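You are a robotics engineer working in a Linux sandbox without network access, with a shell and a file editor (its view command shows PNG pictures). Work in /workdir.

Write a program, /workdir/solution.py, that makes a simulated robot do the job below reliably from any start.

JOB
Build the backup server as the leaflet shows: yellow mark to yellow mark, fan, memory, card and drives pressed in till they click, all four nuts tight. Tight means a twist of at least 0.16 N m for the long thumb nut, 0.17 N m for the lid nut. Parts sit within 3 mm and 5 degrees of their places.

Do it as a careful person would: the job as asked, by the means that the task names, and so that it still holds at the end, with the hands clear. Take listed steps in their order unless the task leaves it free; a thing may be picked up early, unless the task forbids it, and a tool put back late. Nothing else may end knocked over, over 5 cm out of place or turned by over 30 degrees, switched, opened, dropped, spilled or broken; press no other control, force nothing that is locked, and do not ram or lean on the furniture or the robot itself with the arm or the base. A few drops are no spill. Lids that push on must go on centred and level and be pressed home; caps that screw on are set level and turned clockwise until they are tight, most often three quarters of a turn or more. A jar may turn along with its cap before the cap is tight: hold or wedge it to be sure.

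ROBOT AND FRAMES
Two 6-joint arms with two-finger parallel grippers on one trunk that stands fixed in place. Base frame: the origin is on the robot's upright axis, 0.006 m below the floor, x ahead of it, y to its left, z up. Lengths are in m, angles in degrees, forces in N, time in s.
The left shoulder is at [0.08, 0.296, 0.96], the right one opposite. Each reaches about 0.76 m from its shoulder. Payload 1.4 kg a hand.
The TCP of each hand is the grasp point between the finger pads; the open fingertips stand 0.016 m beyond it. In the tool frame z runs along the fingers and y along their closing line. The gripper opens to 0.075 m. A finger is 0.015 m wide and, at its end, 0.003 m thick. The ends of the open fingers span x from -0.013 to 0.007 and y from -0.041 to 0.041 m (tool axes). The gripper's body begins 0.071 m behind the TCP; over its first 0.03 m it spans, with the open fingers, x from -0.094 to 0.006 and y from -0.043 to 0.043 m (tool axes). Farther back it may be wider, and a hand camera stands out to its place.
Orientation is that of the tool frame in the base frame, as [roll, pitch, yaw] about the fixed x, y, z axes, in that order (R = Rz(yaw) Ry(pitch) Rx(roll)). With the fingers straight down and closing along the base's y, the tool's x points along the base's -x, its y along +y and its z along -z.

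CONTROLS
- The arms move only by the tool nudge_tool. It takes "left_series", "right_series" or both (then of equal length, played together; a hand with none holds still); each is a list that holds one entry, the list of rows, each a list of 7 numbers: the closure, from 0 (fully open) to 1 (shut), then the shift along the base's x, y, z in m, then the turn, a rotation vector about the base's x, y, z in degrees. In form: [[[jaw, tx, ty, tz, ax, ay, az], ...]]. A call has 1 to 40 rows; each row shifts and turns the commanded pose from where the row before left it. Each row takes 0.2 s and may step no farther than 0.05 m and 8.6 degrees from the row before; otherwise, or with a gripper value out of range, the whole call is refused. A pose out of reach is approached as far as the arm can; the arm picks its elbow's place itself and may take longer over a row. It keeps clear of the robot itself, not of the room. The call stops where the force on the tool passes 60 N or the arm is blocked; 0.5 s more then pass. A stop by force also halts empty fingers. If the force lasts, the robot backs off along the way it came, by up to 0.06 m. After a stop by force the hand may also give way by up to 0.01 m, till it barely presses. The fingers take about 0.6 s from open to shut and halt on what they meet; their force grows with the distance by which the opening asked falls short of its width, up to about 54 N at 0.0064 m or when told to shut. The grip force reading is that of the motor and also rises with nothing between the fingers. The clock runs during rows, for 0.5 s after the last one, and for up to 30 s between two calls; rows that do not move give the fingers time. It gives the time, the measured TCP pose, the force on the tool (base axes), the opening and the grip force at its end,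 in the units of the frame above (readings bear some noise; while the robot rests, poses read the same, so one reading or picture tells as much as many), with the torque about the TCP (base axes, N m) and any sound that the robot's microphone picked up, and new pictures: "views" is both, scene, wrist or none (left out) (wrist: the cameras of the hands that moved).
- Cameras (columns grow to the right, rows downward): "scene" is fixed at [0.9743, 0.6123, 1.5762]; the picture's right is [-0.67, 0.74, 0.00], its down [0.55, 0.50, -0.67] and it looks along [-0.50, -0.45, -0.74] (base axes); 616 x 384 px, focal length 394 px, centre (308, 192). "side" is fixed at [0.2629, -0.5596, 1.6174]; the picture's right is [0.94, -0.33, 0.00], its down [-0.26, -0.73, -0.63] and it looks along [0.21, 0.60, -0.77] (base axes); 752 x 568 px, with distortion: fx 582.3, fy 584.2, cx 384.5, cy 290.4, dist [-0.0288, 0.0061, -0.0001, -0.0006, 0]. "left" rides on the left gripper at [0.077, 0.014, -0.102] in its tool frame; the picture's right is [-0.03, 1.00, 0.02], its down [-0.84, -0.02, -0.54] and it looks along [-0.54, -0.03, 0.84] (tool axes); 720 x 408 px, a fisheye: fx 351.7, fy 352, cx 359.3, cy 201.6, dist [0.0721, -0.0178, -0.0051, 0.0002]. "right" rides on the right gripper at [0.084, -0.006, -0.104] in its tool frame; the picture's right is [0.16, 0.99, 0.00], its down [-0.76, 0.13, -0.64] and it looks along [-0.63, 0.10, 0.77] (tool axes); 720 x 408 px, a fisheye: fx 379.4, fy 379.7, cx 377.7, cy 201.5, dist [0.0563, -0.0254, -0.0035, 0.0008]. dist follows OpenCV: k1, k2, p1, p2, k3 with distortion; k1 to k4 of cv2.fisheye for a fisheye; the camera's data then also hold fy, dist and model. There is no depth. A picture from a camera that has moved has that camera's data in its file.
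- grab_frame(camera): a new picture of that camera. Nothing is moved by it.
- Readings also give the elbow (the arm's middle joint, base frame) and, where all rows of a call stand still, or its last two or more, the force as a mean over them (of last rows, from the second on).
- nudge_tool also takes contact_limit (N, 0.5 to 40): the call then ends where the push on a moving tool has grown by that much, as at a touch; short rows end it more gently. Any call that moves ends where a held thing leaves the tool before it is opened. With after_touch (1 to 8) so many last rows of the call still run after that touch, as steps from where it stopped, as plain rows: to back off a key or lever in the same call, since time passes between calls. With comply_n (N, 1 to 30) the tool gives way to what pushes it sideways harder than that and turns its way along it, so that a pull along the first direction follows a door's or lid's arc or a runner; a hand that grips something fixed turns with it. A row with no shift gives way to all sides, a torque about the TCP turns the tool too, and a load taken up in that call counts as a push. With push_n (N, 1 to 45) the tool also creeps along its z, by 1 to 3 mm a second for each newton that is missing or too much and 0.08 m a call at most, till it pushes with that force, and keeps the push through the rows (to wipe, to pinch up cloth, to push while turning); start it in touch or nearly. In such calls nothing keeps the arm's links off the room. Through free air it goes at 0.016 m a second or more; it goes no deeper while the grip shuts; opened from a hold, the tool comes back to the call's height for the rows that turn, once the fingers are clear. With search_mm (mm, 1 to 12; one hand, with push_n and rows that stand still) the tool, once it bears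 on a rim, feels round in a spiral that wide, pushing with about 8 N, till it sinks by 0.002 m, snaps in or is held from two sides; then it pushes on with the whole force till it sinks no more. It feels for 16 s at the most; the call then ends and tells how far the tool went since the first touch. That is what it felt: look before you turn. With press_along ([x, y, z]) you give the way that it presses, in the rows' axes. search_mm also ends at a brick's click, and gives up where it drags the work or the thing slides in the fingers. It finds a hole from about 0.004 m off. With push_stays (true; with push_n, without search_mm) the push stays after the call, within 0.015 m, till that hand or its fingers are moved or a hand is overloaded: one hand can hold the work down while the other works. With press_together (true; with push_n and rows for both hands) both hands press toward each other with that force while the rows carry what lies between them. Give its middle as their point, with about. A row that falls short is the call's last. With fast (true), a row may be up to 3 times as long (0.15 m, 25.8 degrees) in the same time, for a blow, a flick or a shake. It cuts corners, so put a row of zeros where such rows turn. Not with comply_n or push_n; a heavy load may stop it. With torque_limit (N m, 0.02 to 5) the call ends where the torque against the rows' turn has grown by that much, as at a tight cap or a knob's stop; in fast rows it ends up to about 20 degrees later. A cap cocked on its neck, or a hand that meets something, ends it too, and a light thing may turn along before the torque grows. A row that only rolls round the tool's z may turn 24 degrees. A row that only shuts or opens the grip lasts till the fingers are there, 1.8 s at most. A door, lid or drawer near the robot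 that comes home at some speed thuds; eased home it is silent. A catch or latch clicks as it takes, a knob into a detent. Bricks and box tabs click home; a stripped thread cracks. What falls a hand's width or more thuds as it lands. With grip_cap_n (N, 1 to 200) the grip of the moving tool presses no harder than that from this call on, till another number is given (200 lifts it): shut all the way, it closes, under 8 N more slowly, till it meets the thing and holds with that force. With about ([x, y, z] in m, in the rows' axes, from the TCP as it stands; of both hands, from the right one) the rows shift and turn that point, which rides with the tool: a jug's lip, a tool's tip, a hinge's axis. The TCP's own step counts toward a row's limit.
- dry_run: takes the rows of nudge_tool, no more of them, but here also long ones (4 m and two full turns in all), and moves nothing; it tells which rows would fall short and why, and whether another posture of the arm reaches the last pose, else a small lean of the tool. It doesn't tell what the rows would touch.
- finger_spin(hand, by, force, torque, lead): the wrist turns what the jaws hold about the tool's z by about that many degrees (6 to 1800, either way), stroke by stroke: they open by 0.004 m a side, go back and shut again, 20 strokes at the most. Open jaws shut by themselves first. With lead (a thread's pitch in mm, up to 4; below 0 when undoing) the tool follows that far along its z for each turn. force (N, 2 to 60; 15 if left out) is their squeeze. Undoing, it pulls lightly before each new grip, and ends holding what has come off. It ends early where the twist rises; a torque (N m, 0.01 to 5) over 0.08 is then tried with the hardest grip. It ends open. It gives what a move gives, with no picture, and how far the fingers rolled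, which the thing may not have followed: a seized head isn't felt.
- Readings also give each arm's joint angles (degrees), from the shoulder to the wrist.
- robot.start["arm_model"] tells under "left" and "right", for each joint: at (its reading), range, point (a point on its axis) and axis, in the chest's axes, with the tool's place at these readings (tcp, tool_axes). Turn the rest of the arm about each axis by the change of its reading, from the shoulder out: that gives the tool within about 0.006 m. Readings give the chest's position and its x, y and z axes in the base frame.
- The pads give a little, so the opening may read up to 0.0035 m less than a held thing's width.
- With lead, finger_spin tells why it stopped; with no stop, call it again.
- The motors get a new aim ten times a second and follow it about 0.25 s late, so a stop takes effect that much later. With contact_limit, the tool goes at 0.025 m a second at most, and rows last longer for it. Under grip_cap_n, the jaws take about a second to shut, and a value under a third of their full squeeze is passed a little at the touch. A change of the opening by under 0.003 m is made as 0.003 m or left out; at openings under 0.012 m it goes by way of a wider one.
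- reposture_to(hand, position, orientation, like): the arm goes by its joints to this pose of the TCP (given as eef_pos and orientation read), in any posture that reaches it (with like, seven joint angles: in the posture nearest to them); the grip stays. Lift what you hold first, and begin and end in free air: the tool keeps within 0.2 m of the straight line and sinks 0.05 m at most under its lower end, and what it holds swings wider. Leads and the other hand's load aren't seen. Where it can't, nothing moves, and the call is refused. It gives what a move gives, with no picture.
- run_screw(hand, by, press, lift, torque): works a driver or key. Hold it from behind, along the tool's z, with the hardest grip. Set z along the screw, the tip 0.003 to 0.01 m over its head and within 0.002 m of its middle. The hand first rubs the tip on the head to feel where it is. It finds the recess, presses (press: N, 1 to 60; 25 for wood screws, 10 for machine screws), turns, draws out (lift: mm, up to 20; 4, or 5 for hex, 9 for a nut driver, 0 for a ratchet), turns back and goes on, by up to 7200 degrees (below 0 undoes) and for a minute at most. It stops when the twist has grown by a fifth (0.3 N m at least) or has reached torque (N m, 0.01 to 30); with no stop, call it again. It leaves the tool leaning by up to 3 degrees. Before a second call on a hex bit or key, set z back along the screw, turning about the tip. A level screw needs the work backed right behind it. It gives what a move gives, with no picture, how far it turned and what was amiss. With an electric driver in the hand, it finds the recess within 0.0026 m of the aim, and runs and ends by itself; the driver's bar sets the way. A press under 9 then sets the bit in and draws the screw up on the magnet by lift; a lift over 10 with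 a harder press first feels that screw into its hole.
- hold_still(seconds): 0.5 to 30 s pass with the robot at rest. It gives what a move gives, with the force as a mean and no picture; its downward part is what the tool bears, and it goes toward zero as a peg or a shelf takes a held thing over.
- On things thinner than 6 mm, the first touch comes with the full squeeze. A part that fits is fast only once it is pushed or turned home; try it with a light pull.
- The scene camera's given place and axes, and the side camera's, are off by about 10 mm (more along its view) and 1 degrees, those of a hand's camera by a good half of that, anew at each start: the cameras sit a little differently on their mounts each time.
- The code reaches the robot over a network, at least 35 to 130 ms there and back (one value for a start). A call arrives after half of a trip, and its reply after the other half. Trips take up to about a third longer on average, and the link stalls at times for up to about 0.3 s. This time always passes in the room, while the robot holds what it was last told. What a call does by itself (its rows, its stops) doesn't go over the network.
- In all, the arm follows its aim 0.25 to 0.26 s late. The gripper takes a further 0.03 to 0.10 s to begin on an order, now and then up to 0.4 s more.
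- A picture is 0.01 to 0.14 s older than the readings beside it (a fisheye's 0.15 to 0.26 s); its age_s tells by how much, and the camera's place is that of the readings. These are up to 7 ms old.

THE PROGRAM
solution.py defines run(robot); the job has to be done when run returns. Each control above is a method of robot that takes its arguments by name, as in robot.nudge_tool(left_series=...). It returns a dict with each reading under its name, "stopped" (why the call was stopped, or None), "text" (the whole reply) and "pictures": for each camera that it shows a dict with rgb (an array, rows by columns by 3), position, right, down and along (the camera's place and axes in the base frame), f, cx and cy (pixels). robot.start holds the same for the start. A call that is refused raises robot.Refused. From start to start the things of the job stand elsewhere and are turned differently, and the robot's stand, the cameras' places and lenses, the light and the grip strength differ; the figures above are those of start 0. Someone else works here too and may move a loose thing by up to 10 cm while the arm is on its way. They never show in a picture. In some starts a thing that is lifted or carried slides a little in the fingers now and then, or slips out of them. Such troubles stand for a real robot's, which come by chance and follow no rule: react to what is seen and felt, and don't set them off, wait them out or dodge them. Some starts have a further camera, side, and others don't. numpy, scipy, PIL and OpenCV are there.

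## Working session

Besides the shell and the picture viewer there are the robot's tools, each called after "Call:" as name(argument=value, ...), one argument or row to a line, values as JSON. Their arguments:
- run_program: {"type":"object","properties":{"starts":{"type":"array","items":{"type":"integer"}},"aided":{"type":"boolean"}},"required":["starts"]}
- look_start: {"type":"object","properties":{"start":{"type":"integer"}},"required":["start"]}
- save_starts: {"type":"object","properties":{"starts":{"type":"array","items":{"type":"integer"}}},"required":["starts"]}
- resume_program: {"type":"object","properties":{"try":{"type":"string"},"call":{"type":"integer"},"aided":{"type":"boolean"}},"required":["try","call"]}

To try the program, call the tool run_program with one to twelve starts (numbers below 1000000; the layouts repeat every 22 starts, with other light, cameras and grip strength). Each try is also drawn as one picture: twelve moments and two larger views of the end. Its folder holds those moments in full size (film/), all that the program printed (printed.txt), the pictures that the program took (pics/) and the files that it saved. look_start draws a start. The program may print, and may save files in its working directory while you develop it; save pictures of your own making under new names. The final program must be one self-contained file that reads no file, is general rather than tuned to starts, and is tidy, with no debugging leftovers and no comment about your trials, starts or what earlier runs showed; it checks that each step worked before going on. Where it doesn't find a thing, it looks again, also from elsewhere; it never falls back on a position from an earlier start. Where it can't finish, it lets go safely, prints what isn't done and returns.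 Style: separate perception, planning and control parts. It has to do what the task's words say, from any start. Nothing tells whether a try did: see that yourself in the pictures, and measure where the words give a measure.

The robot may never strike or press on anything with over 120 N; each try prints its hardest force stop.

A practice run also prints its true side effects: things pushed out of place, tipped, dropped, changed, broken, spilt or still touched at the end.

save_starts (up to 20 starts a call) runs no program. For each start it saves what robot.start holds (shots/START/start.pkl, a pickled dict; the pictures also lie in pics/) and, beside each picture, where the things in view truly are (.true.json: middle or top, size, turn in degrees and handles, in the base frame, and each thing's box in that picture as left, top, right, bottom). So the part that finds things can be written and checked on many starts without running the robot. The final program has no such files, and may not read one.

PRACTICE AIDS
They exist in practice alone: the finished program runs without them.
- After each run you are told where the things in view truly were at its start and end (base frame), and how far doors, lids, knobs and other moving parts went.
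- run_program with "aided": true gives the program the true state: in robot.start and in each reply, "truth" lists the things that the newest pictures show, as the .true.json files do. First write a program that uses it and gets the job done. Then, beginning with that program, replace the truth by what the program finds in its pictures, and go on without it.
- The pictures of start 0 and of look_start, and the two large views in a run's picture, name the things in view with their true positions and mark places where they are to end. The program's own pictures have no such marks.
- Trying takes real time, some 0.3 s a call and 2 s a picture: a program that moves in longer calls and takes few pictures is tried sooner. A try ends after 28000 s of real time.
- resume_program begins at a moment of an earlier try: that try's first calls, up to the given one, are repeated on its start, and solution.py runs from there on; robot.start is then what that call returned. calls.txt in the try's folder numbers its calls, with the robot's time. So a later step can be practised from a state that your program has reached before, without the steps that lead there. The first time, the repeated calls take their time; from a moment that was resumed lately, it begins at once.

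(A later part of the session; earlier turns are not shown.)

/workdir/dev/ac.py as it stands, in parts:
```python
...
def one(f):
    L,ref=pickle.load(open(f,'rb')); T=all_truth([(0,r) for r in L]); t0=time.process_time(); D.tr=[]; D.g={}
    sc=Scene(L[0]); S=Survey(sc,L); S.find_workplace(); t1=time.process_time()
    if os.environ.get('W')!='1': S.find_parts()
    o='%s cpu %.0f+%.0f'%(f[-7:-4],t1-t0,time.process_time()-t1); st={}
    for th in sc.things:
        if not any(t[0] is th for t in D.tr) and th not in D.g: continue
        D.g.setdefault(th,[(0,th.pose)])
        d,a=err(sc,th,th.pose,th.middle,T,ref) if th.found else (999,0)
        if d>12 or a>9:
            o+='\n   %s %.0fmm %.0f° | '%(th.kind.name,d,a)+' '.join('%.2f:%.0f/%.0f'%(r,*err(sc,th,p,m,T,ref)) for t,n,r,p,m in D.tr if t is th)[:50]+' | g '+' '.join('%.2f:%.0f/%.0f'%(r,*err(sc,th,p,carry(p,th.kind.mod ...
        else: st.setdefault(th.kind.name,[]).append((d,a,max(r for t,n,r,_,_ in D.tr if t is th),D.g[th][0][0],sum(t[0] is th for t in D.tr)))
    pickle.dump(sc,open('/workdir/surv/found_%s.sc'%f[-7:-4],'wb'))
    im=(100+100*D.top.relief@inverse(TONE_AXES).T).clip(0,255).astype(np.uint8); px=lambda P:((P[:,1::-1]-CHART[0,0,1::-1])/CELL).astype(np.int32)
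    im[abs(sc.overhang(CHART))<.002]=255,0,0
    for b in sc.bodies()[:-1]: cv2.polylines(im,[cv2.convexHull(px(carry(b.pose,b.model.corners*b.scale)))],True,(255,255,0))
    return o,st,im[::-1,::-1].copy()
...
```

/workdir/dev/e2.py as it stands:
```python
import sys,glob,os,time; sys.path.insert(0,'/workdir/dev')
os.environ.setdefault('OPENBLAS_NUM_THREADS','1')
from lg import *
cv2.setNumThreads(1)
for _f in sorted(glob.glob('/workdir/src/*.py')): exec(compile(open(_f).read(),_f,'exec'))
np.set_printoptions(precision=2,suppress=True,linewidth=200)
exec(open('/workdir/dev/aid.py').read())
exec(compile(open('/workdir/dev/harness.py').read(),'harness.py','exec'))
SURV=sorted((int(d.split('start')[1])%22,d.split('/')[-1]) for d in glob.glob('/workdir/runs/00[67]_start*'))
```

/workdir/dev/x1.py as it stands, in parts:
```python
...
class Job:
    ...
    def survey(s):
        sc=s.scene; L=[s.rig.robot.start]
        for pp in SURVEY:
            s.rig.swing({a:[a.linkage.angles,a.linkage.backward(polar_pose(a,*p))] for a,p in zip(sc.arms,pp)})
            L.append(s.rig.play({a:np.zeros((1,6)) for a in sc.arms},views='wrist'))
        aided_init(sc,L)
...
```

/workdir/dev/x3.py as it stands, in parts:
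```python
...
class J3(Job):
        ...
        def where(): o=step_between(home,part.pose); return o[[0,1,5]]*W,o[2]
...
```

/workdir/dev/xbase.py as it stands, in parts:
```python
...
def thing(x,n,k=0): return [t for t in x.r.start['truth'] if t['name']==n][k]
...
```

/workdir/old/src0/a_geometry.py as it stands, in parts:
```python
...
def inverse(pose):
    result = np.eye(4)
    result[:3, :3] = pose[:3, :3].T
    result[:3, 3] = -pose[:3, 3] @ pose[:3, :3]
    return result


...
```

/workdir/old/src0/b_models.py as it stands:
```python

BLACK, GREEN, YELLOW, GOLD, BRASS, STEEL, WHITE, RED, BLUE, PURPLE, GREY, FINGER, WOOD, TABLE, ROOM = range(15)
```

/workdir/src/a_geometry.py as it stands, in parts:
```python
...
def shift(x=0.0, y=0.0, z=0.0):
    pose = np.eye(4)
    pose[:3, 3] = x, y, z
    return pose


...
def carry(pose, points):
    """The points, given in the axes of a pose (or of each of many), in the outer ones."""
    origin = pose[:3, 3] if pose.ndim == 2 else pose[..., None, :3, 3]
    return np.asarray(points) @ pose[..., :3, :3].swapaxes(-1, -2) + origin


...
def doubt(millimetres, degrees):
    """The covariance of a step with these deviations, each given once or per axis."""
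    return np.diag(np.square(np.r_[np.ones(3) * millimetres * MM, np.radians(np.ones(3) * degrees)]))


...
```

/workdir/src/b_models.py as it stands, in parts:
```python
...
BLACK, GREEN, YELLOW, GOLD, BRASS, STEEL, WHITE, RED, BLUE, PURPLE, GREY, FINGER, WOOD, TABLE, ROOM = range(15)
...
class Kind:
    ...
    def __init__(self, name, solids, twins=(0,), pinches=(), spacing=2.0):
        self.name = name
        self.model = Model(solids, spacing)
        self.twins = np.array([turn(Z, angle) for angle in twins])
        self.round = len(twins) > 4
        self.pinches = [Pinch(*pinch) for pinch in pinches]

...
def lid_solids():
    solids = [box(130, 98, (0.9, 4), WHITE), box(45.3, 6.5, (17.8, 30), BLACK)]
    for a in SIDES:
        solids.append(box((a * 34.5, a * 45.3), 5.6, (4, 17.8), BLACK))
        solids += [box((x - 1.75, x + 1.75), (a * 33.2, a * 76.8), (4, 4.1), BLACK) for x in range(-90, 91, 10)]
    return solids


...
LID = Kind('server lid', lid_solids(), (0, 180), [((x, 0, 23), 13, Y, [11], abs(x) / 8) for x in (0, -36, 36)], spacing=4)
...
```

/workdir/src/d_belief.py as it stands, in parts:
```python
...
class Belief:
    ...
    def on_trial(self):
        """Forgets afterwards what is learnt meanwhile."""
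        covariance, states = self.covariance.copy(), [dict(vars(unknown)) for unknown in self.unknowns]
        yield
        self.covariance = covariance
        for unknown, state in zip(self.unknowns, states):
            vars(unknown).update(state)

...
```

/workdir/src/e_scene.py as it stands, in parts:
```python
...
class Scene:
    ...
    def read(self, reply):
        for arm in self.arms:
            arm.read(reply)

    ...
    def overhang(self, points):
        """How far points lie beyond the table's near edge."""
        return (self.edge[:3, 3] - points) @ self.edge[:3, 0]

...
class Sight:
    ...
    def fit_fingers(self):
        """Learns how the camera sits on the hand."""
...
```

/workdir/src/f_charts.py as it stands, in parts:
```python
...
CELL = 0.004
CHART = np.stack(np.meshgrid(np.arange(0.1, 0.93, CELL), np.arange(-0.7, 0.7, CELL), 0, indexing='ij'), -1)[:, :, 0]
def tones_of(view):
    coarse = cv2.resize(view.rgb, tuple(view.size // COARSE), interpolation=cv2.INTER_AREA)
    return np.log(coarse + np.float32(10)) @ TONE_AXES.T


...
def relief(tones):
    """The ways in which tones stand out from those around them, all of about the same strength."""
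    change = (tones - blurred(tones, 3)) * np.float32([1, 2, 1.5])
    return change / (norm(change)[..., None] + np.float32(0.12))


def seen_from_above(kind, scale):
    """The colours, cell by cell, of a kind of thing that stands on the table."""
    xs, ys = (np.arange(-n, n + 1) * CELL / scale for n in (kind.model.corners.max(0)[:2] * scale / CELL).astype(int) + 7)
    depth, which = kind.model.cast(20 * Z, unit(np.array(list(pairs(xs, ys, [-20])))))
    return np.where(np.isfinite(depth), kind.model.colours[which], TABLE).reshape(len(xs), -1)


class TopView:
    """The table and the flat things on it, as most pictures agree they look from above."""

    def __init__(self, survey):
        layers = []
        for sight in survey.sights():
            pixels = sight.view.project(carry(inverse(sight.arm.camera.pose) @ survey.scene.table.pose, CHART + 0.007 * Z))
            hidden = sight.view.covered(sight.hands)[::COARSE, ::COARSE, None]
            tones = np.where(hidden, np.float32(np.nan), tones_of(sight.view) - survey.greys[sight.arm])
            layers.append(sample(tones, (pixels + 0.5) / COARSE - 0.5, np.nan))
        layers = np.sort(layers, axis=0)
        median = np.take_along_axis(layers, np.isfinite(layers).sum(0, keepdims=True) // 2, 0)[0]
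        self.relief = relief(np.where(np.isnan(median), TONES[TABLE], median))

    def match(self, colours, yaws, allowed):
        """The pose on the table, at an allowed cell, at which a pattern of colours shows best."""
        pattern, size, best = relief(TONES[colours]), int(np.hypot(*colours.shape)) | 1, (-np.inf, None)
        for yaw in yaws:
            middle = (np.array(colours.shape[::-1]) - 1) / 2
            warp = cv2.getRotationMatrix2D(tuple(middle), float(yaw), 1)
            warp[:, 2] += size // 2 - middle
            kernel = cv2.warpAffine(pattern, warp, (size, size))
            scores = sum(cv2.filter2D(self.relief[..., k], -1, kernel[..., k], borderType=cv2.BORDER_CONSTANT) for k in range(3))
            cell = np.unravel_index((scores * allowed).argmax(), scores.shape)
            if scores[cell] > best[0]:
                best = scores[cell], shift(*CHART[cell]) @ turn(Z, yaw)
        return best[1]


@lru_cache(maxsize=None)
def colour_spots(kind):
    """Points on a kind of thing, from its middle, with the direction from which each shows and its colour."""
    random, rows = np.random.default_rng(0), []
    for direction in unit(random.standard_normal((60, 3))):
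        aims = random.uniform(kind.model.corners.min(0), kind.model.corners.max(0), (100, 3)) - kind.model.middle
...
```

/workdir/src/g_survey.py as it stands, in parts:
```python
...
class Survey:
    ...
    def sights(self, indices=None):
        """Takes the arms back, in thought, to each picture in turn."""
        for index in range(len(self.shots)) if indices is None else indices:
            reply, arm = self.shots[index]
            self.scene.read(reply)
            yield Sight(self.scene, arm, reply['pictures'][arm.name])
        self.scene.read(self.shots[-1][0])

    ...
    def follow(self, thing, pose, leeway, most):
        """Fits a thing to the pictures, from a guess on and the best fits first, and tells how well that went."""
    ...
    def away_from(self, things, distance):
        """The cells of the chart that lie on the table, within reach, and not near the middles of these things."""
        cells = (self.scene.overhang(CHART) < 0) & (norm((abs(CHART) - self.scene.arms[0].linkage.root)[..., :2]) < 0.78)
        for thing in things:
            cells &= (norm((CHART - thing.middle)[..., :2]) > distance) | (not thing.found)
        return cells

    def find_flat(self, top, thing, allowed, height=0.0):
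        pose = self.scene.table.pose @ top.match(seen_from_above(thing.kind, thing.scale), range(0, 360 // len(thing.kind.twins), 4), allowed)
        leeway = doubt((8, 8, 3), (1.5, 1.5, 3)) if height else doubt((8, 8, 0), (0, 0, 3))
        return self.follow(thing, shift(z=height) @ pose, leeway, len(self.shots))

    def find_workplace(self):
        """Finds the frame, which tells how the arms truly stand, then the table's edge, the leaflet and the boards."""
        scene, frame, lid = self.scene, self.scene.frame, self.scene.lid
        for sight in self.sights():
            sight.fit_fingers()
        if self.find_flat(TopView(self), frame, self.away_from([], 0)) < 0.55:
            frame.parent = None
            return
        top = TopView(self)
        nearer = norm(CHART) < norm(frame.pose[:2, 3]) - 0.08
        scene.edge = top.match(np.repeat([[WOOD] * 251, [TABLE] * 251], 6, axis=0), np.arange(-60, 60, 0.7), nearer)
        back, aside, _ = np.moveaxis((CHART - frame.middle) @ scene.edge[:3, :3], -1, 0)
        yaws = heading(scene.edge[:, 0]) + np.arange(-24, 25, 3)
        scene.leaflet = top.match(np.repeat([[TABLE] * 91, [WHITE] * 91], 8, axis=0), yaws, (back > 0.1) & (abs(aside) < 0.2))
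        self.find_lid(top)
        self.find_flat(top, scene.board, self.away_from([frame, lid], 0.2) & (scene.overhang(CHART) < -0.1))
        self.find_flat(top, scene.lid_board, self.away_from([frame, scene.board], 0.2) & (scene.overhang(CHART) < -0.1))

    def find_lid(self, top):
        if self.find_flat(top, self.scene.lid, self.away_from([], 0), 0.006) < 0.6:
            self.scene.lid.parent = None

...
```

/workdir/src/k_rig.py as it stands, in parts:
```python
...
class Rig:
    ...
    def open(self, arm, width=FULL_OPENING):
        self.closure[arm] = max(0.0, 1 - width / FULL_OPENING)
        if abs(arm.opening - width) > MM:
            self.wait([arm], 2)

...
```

View /workdir/v/a.png

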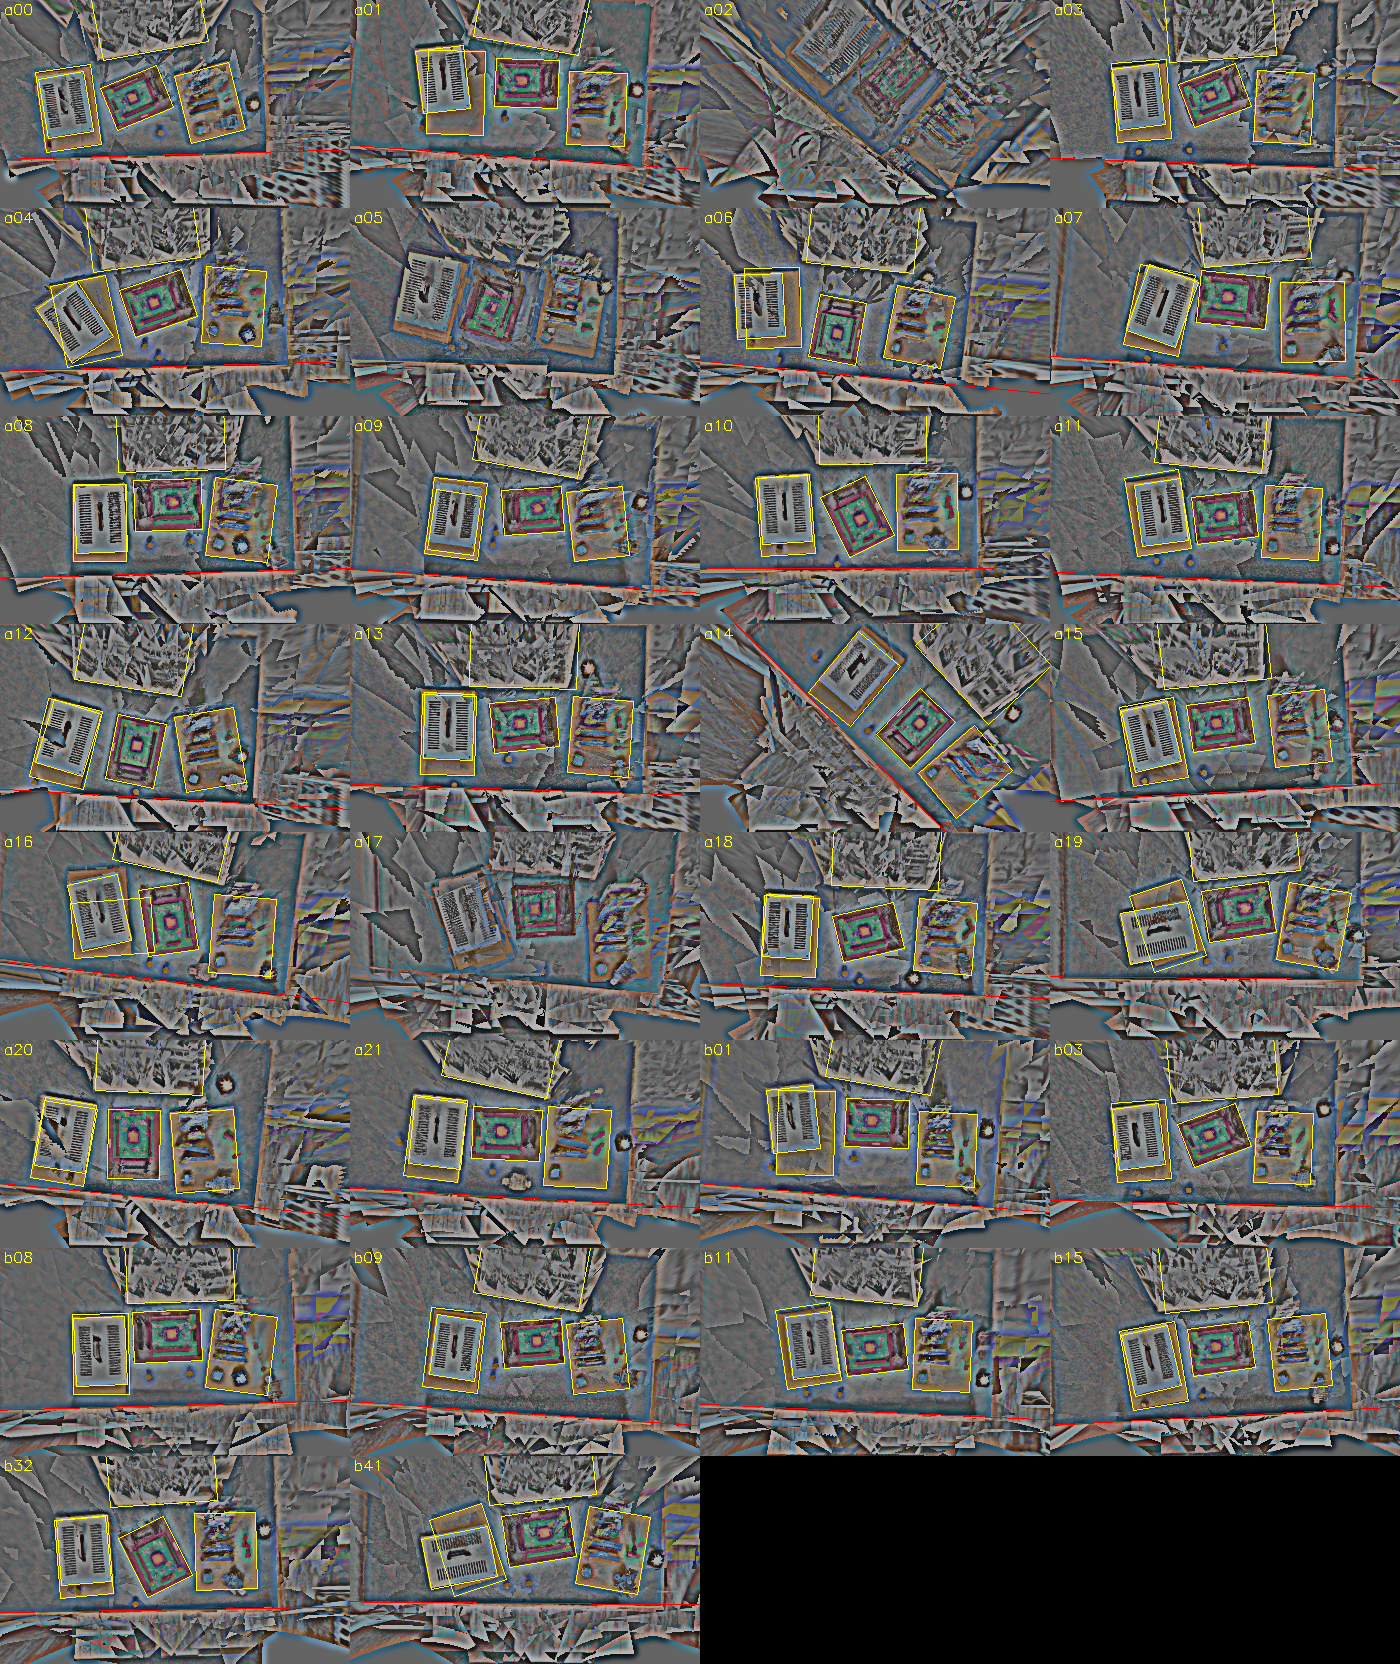

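```bash
cd /workdir/dev; python - <<'E'
p='/workdir/src/b_models.py'; s=open(p).read()
s=s.replace("(4, 4.1), BLACK) for x in range(-90, 91, 10)]","(4, 4.1), BLACK, plain=abs(x) < 90) for x in range(-90, 91, 10)]"); open(p,'w').write(s)
p='/workdir/src/f_charts.py'; s=open(p).read()
s=s.replace('''    def __init__(self, survey):
        layers = []
        for sight in survey.sights():''','''    def __init__(self, survey, indices=None):
        layers = []
        for sight in survey.sights(indices):''')
s=s.replace('''    return np.where(np.isfinite(depth), kind.model.colours[which], TABLE).reshape(len(xs), -1)
''','''    colours = np.where(np.isfinite(depth), kind.model.colours[which], TABLE).reshape(len(xs), -1)
    return cv2.medianBlur(colours.astype(np.uint8), 5)
''')
s=s.replace('''        return best[1]

''','''        return best[1]

    def explain(self, thing):
        """Wipes out what a thing that has been found accounts for."""
        half = thing.kind.model.corners.max(0) * thing.scale + 1.5 * CELL
        self.relief[(abs(carry(inverse(thing.pose), CHART + thing.pose[2, 3] * Z)) < half)[..., :2].all(-1)] = 0

''')
open(p,'w').write(s)
p='/workdir/src/g_survey.py'; s=open(p).read()
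i=s.index("    def find_flat("); j=s.index("        top = TopView(self)\n        nearer")
s=s[:i]+'''    def find_flat(self, top, thing, allowed, leeway, most=None):
        pose = top.match(seen_from_above(thing.kind, thing.scale), range(0, 360 // len(thing.kind.twins), 4), allowed)
        score = self.follow(thing, self.scene.table.pose @ pose @ shift(z=0.006 * (thing.kind is LID)), leeway, most)
        top.explain(thing)
        return score

    def find_frame(self):
        """Finds the frame in single pictures, as they don't agree before it has shown how the arms truly stand."""
        frame, leeway, greens = self.scene.frame, doubt((12, 12, 0), (0, 0, 3)), []
        for sight in self.sights():
            sight.fit_fingers()
            greens.append(np.sum((tones_of(sight.view) - self.greys[sight.arm]) @ (0, 1, -0.5) < -0.45))
        scores = {}
        for index in np.argsort(greens)[:-7:-1]:
            if max(scores.values(), default=0) < 0.72:
                with self.scene.belief.on_trial():
                    scores[index] = self.find_flat(TopView(self, [index]), frame, self.away_from([], 0), leeway, 7)
        if max(scores.values()) > 0.55:
            self.find_flat(TopView(self, [max(scores, key=scores.get)]), frame, self.away_from([], 0), leeway)

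    def find_workplace(self):
        """Finds the table's edge, the leaflet, the lid and the boards round the frame."""
        scene, frame, lid = self.scene, self.scene.frame, self.scene.lid
'''+s[j:]
s=s.replace('''        self.find_flat(top, scene.board, self.away_from([frame, lid], 0.2) & (scene.overhang(CHART) < -0.1))
        self.find_flat(top, scene.lid_board, self.away_from([frame, scene.board], 0.2) & (scene.overhang(CHART) < -0.1))
''','''        for board, other in (scene.board, lid), (scene.lid_board, scene.board):
            self.find_flat(top, board, self.away_from([frame, other], 0.2) & (scene.overhang(CHART) < -0.1), ON_TABLE)
''').replace("        top = TopView(self)\n        nearer","        top = TopView(self)\n        top.explain(frame)\n        nearer")
s=s.replace("self.away_from([], 0), 0.006) < 0.6","self.away_from([], 0), doubt((8, 8, 3), (1.5, 1.5, 3))) < 0.6")
open(p,'w').write(s)
s=open('ac.py').read(); s=s.replace("S.find_workplace()","S.find_frame(); S.find_workplace()").replace("if d>12 or","if d>12+8*(th is sc.lid_board) or"); open('ac.py','w').write(s)
E
rm -f ../v/a.png; time python ac.py '*' > /tmp/o.txt; head -60 /tmp/o.txt
```

```text
a00 cpu 10+18
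   server lid 999mm 0° | 0.47:57/4 0.44:57/1 | g 0.00:57/1
a01 cpu 11+16; a02 cpu 11+22
   parts board 551mm 83° | 0.51:556/84 | g 0.00:551/83
   lid board 621mm 83° | 0.60:616/82 | g 0.00:621/83
   heat sink 567mm 82° | 0.52:563/82 0.53:567/82 0.52:567/89 0.52:567/57 0. | g 0.57:563/58 0.57:568/77 0.54:559/77
   server lid 999mm 0° | 0.49:588/90 0.58:586/90 | g 0.00:591/90
a03 cpu 11+14
   long thumb nut 3mm 12° | 0.78:2/12 0.39:11/90 0.41:13/105 0.95:3/12 | g 0.59:3/0 0.53:3/180 0.50:9/90
a04 cpu 10+15; a05 cpu 9+17
   lid nut 999mm 0° | 0.09:790/0 0.10:807/0 0.15:964/0 0.12:794/90 0.13: | g 0.72:790/0 0.70:807/0 0.64:964/0
   lid nut 999mm 0° | 0.09:790/0 0.10:807/0 0.15:964/0 0.12:794/90 0.13: | g 0.72:790/0 0.70:807/0 0.64:964/0
a06 cpu 11+17
   backup drive 999mm 0° | 0.35:629/25 0.38:582/18 0.46:582/17 0.20:622/42 0. | g 0.32:628/12 0.31:589/27 0.30:586/3
   server lid 43mm 90° | 0.66:45/90 | g 0.00:43/90
   lid nut 3mm 9° | 0.83:3/173 0.85:3/9 0.84:3/9 | g 0.53:2/180 0.50:5/0 0.50:5/90
a07 cpu 10+19; a08 cpu 10+15; a09 cpu 12+17
   processor fan 3mm 179° | 0.73:5/1 0.74:5/3 0.65:5/5 0.98:1/179 0.98:3/179 | g 0.48:6/3 0.48:5/33 0.47:6/27
   server lid 999mm 0° | 0.53:550/15 0.55:551/15 | g 0.00:550/15
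a10 cpu 10+16
   lid nut 2mm 9° | 0.11:663/0 0.15:852/0 0.19:681/0 0.87:1/9 0.87:2/9 | g 0.68:663/0 0.65:852/0 0.64:681/0
a11 cpu 10+15
   heat sink 999mm 0° | 0.21:263/120 0.26:244/89 0.19:239/105 0.15:252/61  | g 0.44:262/120 0.43:244/89 0.43:238/105
   memory module 1mm 16° | 0.63:0/15 0.25:32/103 0.29:4/73 0.35:11/33 0.42:13 | g 0.35:5/6 0.28:32/103 0.28:4/73
   lid nut 2mm 11° | 0.16:631/0 0.85:2/10 0.82:0/6 0.29:626/0 0.42:619/ | g 0.68:631/0 0.64:2/0 0.64:3/0
a12 cpu 9+16
   heat sink 999mm 0° | 0.16:305/68 0.16:303/38 0.22:302/38 0.16:302/180 0 | g 0.42:305/68 0.42:303/38 0.41:302/38
   lid nut 999mm 0° | 0.00:7/127 0.00:4/93 0.00:7/171 0.00:7/8 0.00:8/87 | g 0.47:7/127 0.46:4/93 0.46:7/171
a13 cpu 11+21
   parts board 619mm 3° | 0.67:618/3 | g 0.00:619/3
   lid board 908mm 0° | 0.65:908/0 | g 0.00:908/0
   heat sink 286mm 11° | 0.35:1077/172 0.31:1081/180 0.30:1080/180 0.50:312 | g 0.45:1081/180 0.44:1081/180 0.43:1080/180
   backup drive 999mm 0° | 0.29:526/11 0.23:529/90 0.13:514/41 0.29:526/19 0. | g 0.28:526/11 0.27:529/90 0.26:514/41
   backup drive 999mm 0° | 0.29:526/11 0.23:529/90 0.13:514/41 0.29:526/19 0. | g 0.28:526/11 0.27:529/90 0.26:514/41
   server lid 999mm 0° | 0.46:585/3 0.00:443/89 | g 0.00:443/89
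   lid nut 999mm 0° | 0.30:334/0 0.21:334/180 0.31:334/90 0.21:334/90 0. | g 0.83:334/0 0.72:334/180 0.71:334/90
   lid nut 999mm 0° | 0.30:334/0 0.21:334/180 0.31:334/90 0.21:334/90 0. | g 0.83:334/0 0.72:334/180 0.71:334/90
a14 cpu 10+17
   parts board 575mm 9° | 0.86:577/9 | g 0.00:575/9
   lid board 570mm 10° | 0.91:569/10 | g 0.00:570/10
   heat sink 753mm 75° | 0.52:735/108 0.55:751/111 0.59:735/119 0.32:337/23 | g 0.39:740/108 0.38:749/116 0.37:737/116
   server lid 999mm 0° | 0.51:585/81 0.34:584/81 | g 0.00:586/81
a15 cpu 11+19
   parts board 587mm 4° | 0.74:585/4 | g 0.00:587/4
   lid board 582mm 4° | 0.77:584/4 | g 0.00:582/4
   heat sink 999mm 0° | 0.14:396/26 0.29:404/8 0.23:399/55 0.23:407/36 0.2 | g 0.51:396/26 0.50:404/8 0.49:399/55
   server lid 443mm 82° | 0.00:448/79 0.69:445/81 | g 0.00:443/82
a16 cpu 10+17
   lid board 75mm 89° | 0.59:76/89 | g 0.00:75/89
   long thumb nut 13mm 4° | 0.67:3/1 0.42:8/90 0.45:4/180 0.54:28/102 0.53:17/ | g 0.52:5/0 0.46:9/90 0.45:4/180
   server lid 999mm 0° | 0.42:562/16 0.42:558/16 | g 0.00:558/16
a17 cpu 10+18
   long thumb nut 4mm 85° | 0.93:4/85 0.95:4/85 | g 0.54:9/97 0.53:243/31 0.52:4/140
   long thumb nut 5mm 145° | 0.02:242/31 0.05:242/52 0.93:5/145 0.92:5/145 | g 0.53:243/31 0.52:242/52 0.52:4/140
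   processor fan 19mm 27° | 0.67:17/25 0.61:17/30 0.51:16/8 0.59:27/5 0.34:40/ | g 0.35:15/19 0.34:15/44 0.32:15/16
a18 cpu 10+19
   long thumb nut 3mm 11° | 0.51:9/174 0.75:4/12 0.74:3/3 0.68:23/80 0.61:13/7 | g 0.65:5/167 0.63:3/13 0.63:5/7
   long thumb nut 3mm 10° | 0.60:4/170 0.78:3/15 0.78:3/3 0.39:10/98 0.57:19/9 | g 0.58:8/154 0.53:6/26 0.50:5/7
a19 cpu 11+21
   backup drive 999mm 0° | 0.30:515/90 0.23:54/90 0.14:503/95 0.19:505/6 0.27 | g 0.24:515/90 0.24:55/90 0.24:502/95
real	7m3.757s
user	13m38.534s
sys	0m1.191s
```

```bash
cd /workdir; wc -l src/*.py dev/*.py | tail -80; cat src/a_geometry.py
```

```text
   228 src/a_geometry.py
   163 src/b_models.py
   205 src/c_view.py
   257 src/d_belief.py
   162 src/e_scene.py
   178 src/f_charts.py
   119 src/g_survey.py
   197 src/h_paths.py
   110 src/i_grasps.py
    78 src/j_frame.py
   107 src/k_rig.py
   125 src/m_hands.py
   122 src/n_fitting.py
    51 src/o_nuts.py
    43 dev/ac.py
    32 dev/aid.py
    95 dev/ba.py
    51 dev/ba2.py
    15 dev/ba_frame.py
    22 dev/ba_parts.py
    27 dev/bench.py
    31 dev/boot.py
     3 dev/bp.py
     5 dev/bv.py
    15 dev/col.py
    10 dev/col2.py
    20 dev/d.py
     9 dev/e2.py
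    18 dev/env.py
    31 dev/fit_finger.py
    24 dev/fit_finger2.py
    41 dev/fit_frame.py
    25 dev/fit_lid.py
    42 dev/fit_parts.py
    24 dev/fit_parts2.py
    14 dev/fr.py
    59 dev/harness.py
    27 dev/kin.py
     5 dev/l.py
    13 dev/lg.py
    49 dev/logs.py
    16 dev/mkbench.py
    10 dev/mksurv.py
    15 dev/mv.py
    17 dev/pl.py
    15 dev/sect.py
    16 dev/sh.py
    35 dev/t1.py
     5 dev/t2.py
    18 dev/t3.py
    14 dev/t4.py
     3 dev/t5.py
    14 dev/t6.py
     9 dev/tmp.py
    17 dev/top.py
     7 dev/tr.py
   144 dev/x1.py
    37 dev/x2.py
   167 dev/x3.py
    27 dev/x4.py
    68 dev/x5.py
    71 dev/xbase.py
    11 dev/zoom.py
  3588 total
"""Builds the backup server with two arms, guided by the hand cameras."""

import itertools
import re
from collections import namedtuple
from contextlib import contextmanager, suppress
from functools import cached_property, lru_cache

import cv2
import numpy as np
from scipy.spatial import ConvexHull

# =============================================================================
# Geometry: poses are 4 x 4 matrices, lengths are in m, angles in degrees
# =============================================================================

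MM = 0.001
X, Y, Z = np.eye(3)


def shift(x=0.0, y=0.0, z=0.0):
    pose = np.eye(4)
    pose[:3, 3] = x, y, z
    return pose


def turn(axis, degrees):
    """The turn about a unit axis by an angle, or by each of many."""
    x, y, z = axis
    skew = np.array([(0, -z, y, 0), (z, 0, -x, 0), (-y, x, 0, 0), (0, 0, 0, 0)])
    angles = np.radians(np.asarray(degrees, float)[..., None, None])
    return np.eye(4) + np.sin(angles) * skew + (1 - np.cos(angles)) * (skew @ skew)


inverse = np.linalg.inv


def carry(pose, points):
    """The points, given in the axes of a pose (or of each of many), in the outer ones."""
    origin = pose[:3, 3] if pose.ndim == 2 else pose[..., None, :3, 3]
    return np.asarray(points) @ pose[..., :3, :3].swapaxes(-1, -2) + origin


def stepped(pose, step):
    """The pose shifted and turned about its own origin by a 6-vector (m, rad; outer axes)."""
    result = pose.copy()
    result[:3, :3] = cv2.Rodrigues(np.array(step[3:6], float))[0] @ pose[:3, :3]
    result[:3, 3] += step[:3]
    return result


def step_between(start, end):
    """The 6-vector that `stepped` needs to get from one pose to the other."""
    m = end[:3, :3] @ start[:3, :3].T
    spin = 0.5 * np.array([m[2, 1] - m[1, 2], m[0, 2] - m[2, 0], m[1, 0] - m[0, 1]])
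    if np.trace(m) < 2.99999:
        spin = cv2.Rodrigues(m)[0][:, 0]
    return np.concatenate([end[:3, 3] - start[:3, 3], spin])


def steps_through(poses):
    return np.array([step_between(a, b) for a, b in zip(poses, poses[1:])])


def between(start, end, count):
    """So many poses in even steps from one pose (left out) to the other."""
    step = step_between(start, end)
    return np.array([stepped(start, step * (k + 1) / count) for k in range(count)])


def turned_about(pose, point, axis, degrees):
    return shift(*point) @ turn(axis, degrees) @ shift(*-np.asarray(point)) @ pose


def norm(vectors):
    return np.sqrt(np.square(vectors).sum(-1))


def unit(vectors):
    return vectors / (norm(vectors)[..., None] + 1e-12)


def heading(vector):
    return np.degrees(np.arctan2(vector[1], vector[0]))


def angle_between(a, b):
    return np.degrees(np.arccos(np.clip(unit(a) @ unit(b), -1, 1)))


def wrapped(degrees):
    return (degrees + 180.0) % 360.0 - 180.0


def lever(offsets):
    """Matrices (3 x 6) that give the shift of points at these offsets from the origin of a step."""
    x, y, z = np.moveaxis(offsets, -1, 0)
    result = np.zeros(x.shape + (3, 6))
    result[..., :3] = np.eye(3)
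    for row, column, value in (0, 4, z), (0, 5, -y), (1, 3, -z), (1, 5, x), (2, 3, y), (2, 4, -x):
        result[..., row, column] = value
    return result


def step_axes(pose):
    """The matrix that turns a step from the pose's axes into the outer ones."""
    return np.kron(np.eye(2), pose[:3, :3])


def doubt(millimetres, degrees):
    """The covariance of a step with these deviations, each given once or per axis."""
    return np.diag(np.square(np.r_[np.ones(3) * millimetres * MM, np.radians(np.ones(3) * degrees)]))


def pairs(*choices):
    return itertools.product(*choices)


def thinned(points, cell):
    return points[np.unique(np.floor(points / cell), axis=0, return_index=True)[1]]


SIDES = (1, -1)


class Solid:
    """A convex body of one colour, given by its corners in mm. A plain one shows no edges."""

    def __init__(self, corners, colour, plain=False, rounding=0.0):
        self.corners = np.array(corners, float) * MM
        self.colour = colour
        self.rounding = rounding * MM
        hull = ConvexHull(self.corners)
        self.planes = hull.equations[np.unique(hull.equations.round(7), axis=0, return_index=True)[1]]
        self.edges = []
        for face, others in enumerate([] if plain else hull.neighbors):
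            for opposite, other in enumerate(others):
                normals = hull.equations[[face, other], :3]
                if face < other and normals[0] @ normals[1] < 0.99999:
                    self.edges.append((self.corners[np.delete(hull.simplices[face], opposite)], normals))


def box(xs, ys, zs, colour, plain=False):
    """A box between the given bounds; a single number stands for that far to both sides."""
    bounds = [(-b, b) if np.isscalar(b) else b for b in (xs, ys, zs)]
    return Solid(list(pairs(*bounds)), colour, plain)


def prism(outline, zs, colour, plain=False, rounding=0.0):
    return Solid([(x, y, z) for z in zs for x, y in outline], colour, plain, rounding)


def cylinder(x, y, radius, zs, colour, plain=False):
    angles = np.linspace(0, 2 * np.pi, 24 if radius > 5 else 12, endpoint=False)
    return prism(list(zip(x + radius * np.cos(angles), y + radius * np.sin(angles))), zs, colour, plain, radius)


class Model:
    """A rigid set of solids, with points strung along its edges."""

    def __init__(self, solids, spacing=2.0):
        self.corners = np.vstack([s.corners for s in solids])
        self.corners = self.corners[ConvexHull(self.corners).vertices]
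        self.low = np.array([s.corners.min(0) for s in solids], np.float32)
        self.high = np.array([s.corners.max(0) for s in solids], np.float32)
        self.rounding = np.array([s.rounding for s in solids], np.float32)
        self.bulky = np.flatnonzero((self.high - self.low).min(1) > 0.5 * MM)
        self.middle = (self.low.min(0) + self.high.max(0)) / 2
        self.radius = norm(self.corners - self.middle).max()
        self.colours = np.array([s.colour for s in solids])
        most = max(len(s.planes) for s in solids)
        self.planes = np.array([np.resize(s.planes, (most, 4)) for s in solids], np.float32)
        rows = []
        for index, solid in enumerate(solids):
            for number, ((a, b), normals) in enumerate(solid.edges):
                count = int(norm(b - a) / (spacing * MM) + 0.8)
                line = 100 * index + (round(normals[:, 2].sum()) if solid.rounding else number)
                rows += [(a + (b - a) * (k + 0.5) / count, unit(b - a), normals, index, line) for k in range(count)]
        order = np.random.default_rng(0).permutation(len(rows))
        self.points, self.tangents, self.normals, self.owners, self.lines = (np.array(c)[order] for c in zip(*rows))

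    def cast(self, origin, rays):
        """How far each ray runs to the first solid it meets (inf: none), and which that is."""
        depth, which = np.full(len(rays), np.inf), np.zeros(len(rays), int)
        origin, rays = origin.astype(np.float32), rays.astype(np.float32)
        slowness = 1 / (rays + np.float32(1e-12))
        enter, leave = np.float32(0), np.float32(np.inf)
        for axis in range(3):
            a = slowness[:, axis, None] * (self.low[:, axis] - origin[axis])
            b = slowness[:, axis, None] * (self.high[:, axis] - origin[axis])
            enter, leave = np.maximum(enter, np.minimum(a, b)), np.minimum(leave, np.maximum(a, b))
        ray, solid = np.nonzero(enter <= leave)
        closing = np.einsum('npk,nk->np', self.planes[solid, :, :3], rays[ray]) + np.float32(1e-12)
        reach = -(self.planes[:, :, :3] @ origin + self.planes[:, :, 3])[solid] / closing
        enter = np.where(closing < 0, reach, 0).max(1)
        hits = np.flatnonzero((enter > 0) & (enter <= np.where(closing > 0, reach, np.inf).min(1)))
        hits = hits[np.argsort(-enter[hits])]
        depth[ray[hits]], which[ray[hits]] = enter[hits], solid[hits]
        return depth, which

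    def distance(self, points, within):
        """How far points lie outside the solids' rounded boxes (below 0: inside), where that is near."""
        order = np.argsort(points[:, 2])
        points = np.asfortranarray(points[order], np.float32)
        result = np.full(len(points), within, np.float32)
        near = ((self.low < points.max(0) + within) & (self.high > points.min(0) - within)).all(1)
        for index in self.bulky[near[self.bulky]]:
            low, high, rounding = self.low[index], self.high[index], self.rounding[index]
            lower = slice(np.searchsorted(points[:, 2], high[2] + np.float32(within)))
            x, y, z = np.maximum(low - points[lower], points[lower] - high).T
            x, y = x + rounding, y + rounding
            flat = np.where((x > 0) & (y > 0), np.hypot(x, y), np.maximum(x, y)) - rounding
            apart = np.where((flat > 0) & (z > 0), np.hypot(flat, z), np.maximum(flat, z))
            result[lower] = np.minimum(result[lower], apart)
        result[order] = result.copy()
        return result

    @cached_property
    def skin(self):
        """Points spread over the surface, the outermost corners among them."""
        cell = min(12 * MM, self.radius / 4)
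        points = [self.points]
        for index in self.bulky[self.rounding[self.bulky] == 0]:
            spans = zip(self.low[index], self.high[index])
            points.append(list(pairs(*(np.linspace(a, b, int((b - a) / cell) + 2) for a, b in spans))))
        points = np.vstack(points)
        points = points[self.distance(points, cell) > -0.5 * MM]
        return np.vstack([self.corners[::1 + len(self.corners) // 32], thinned(points, cell)])
```

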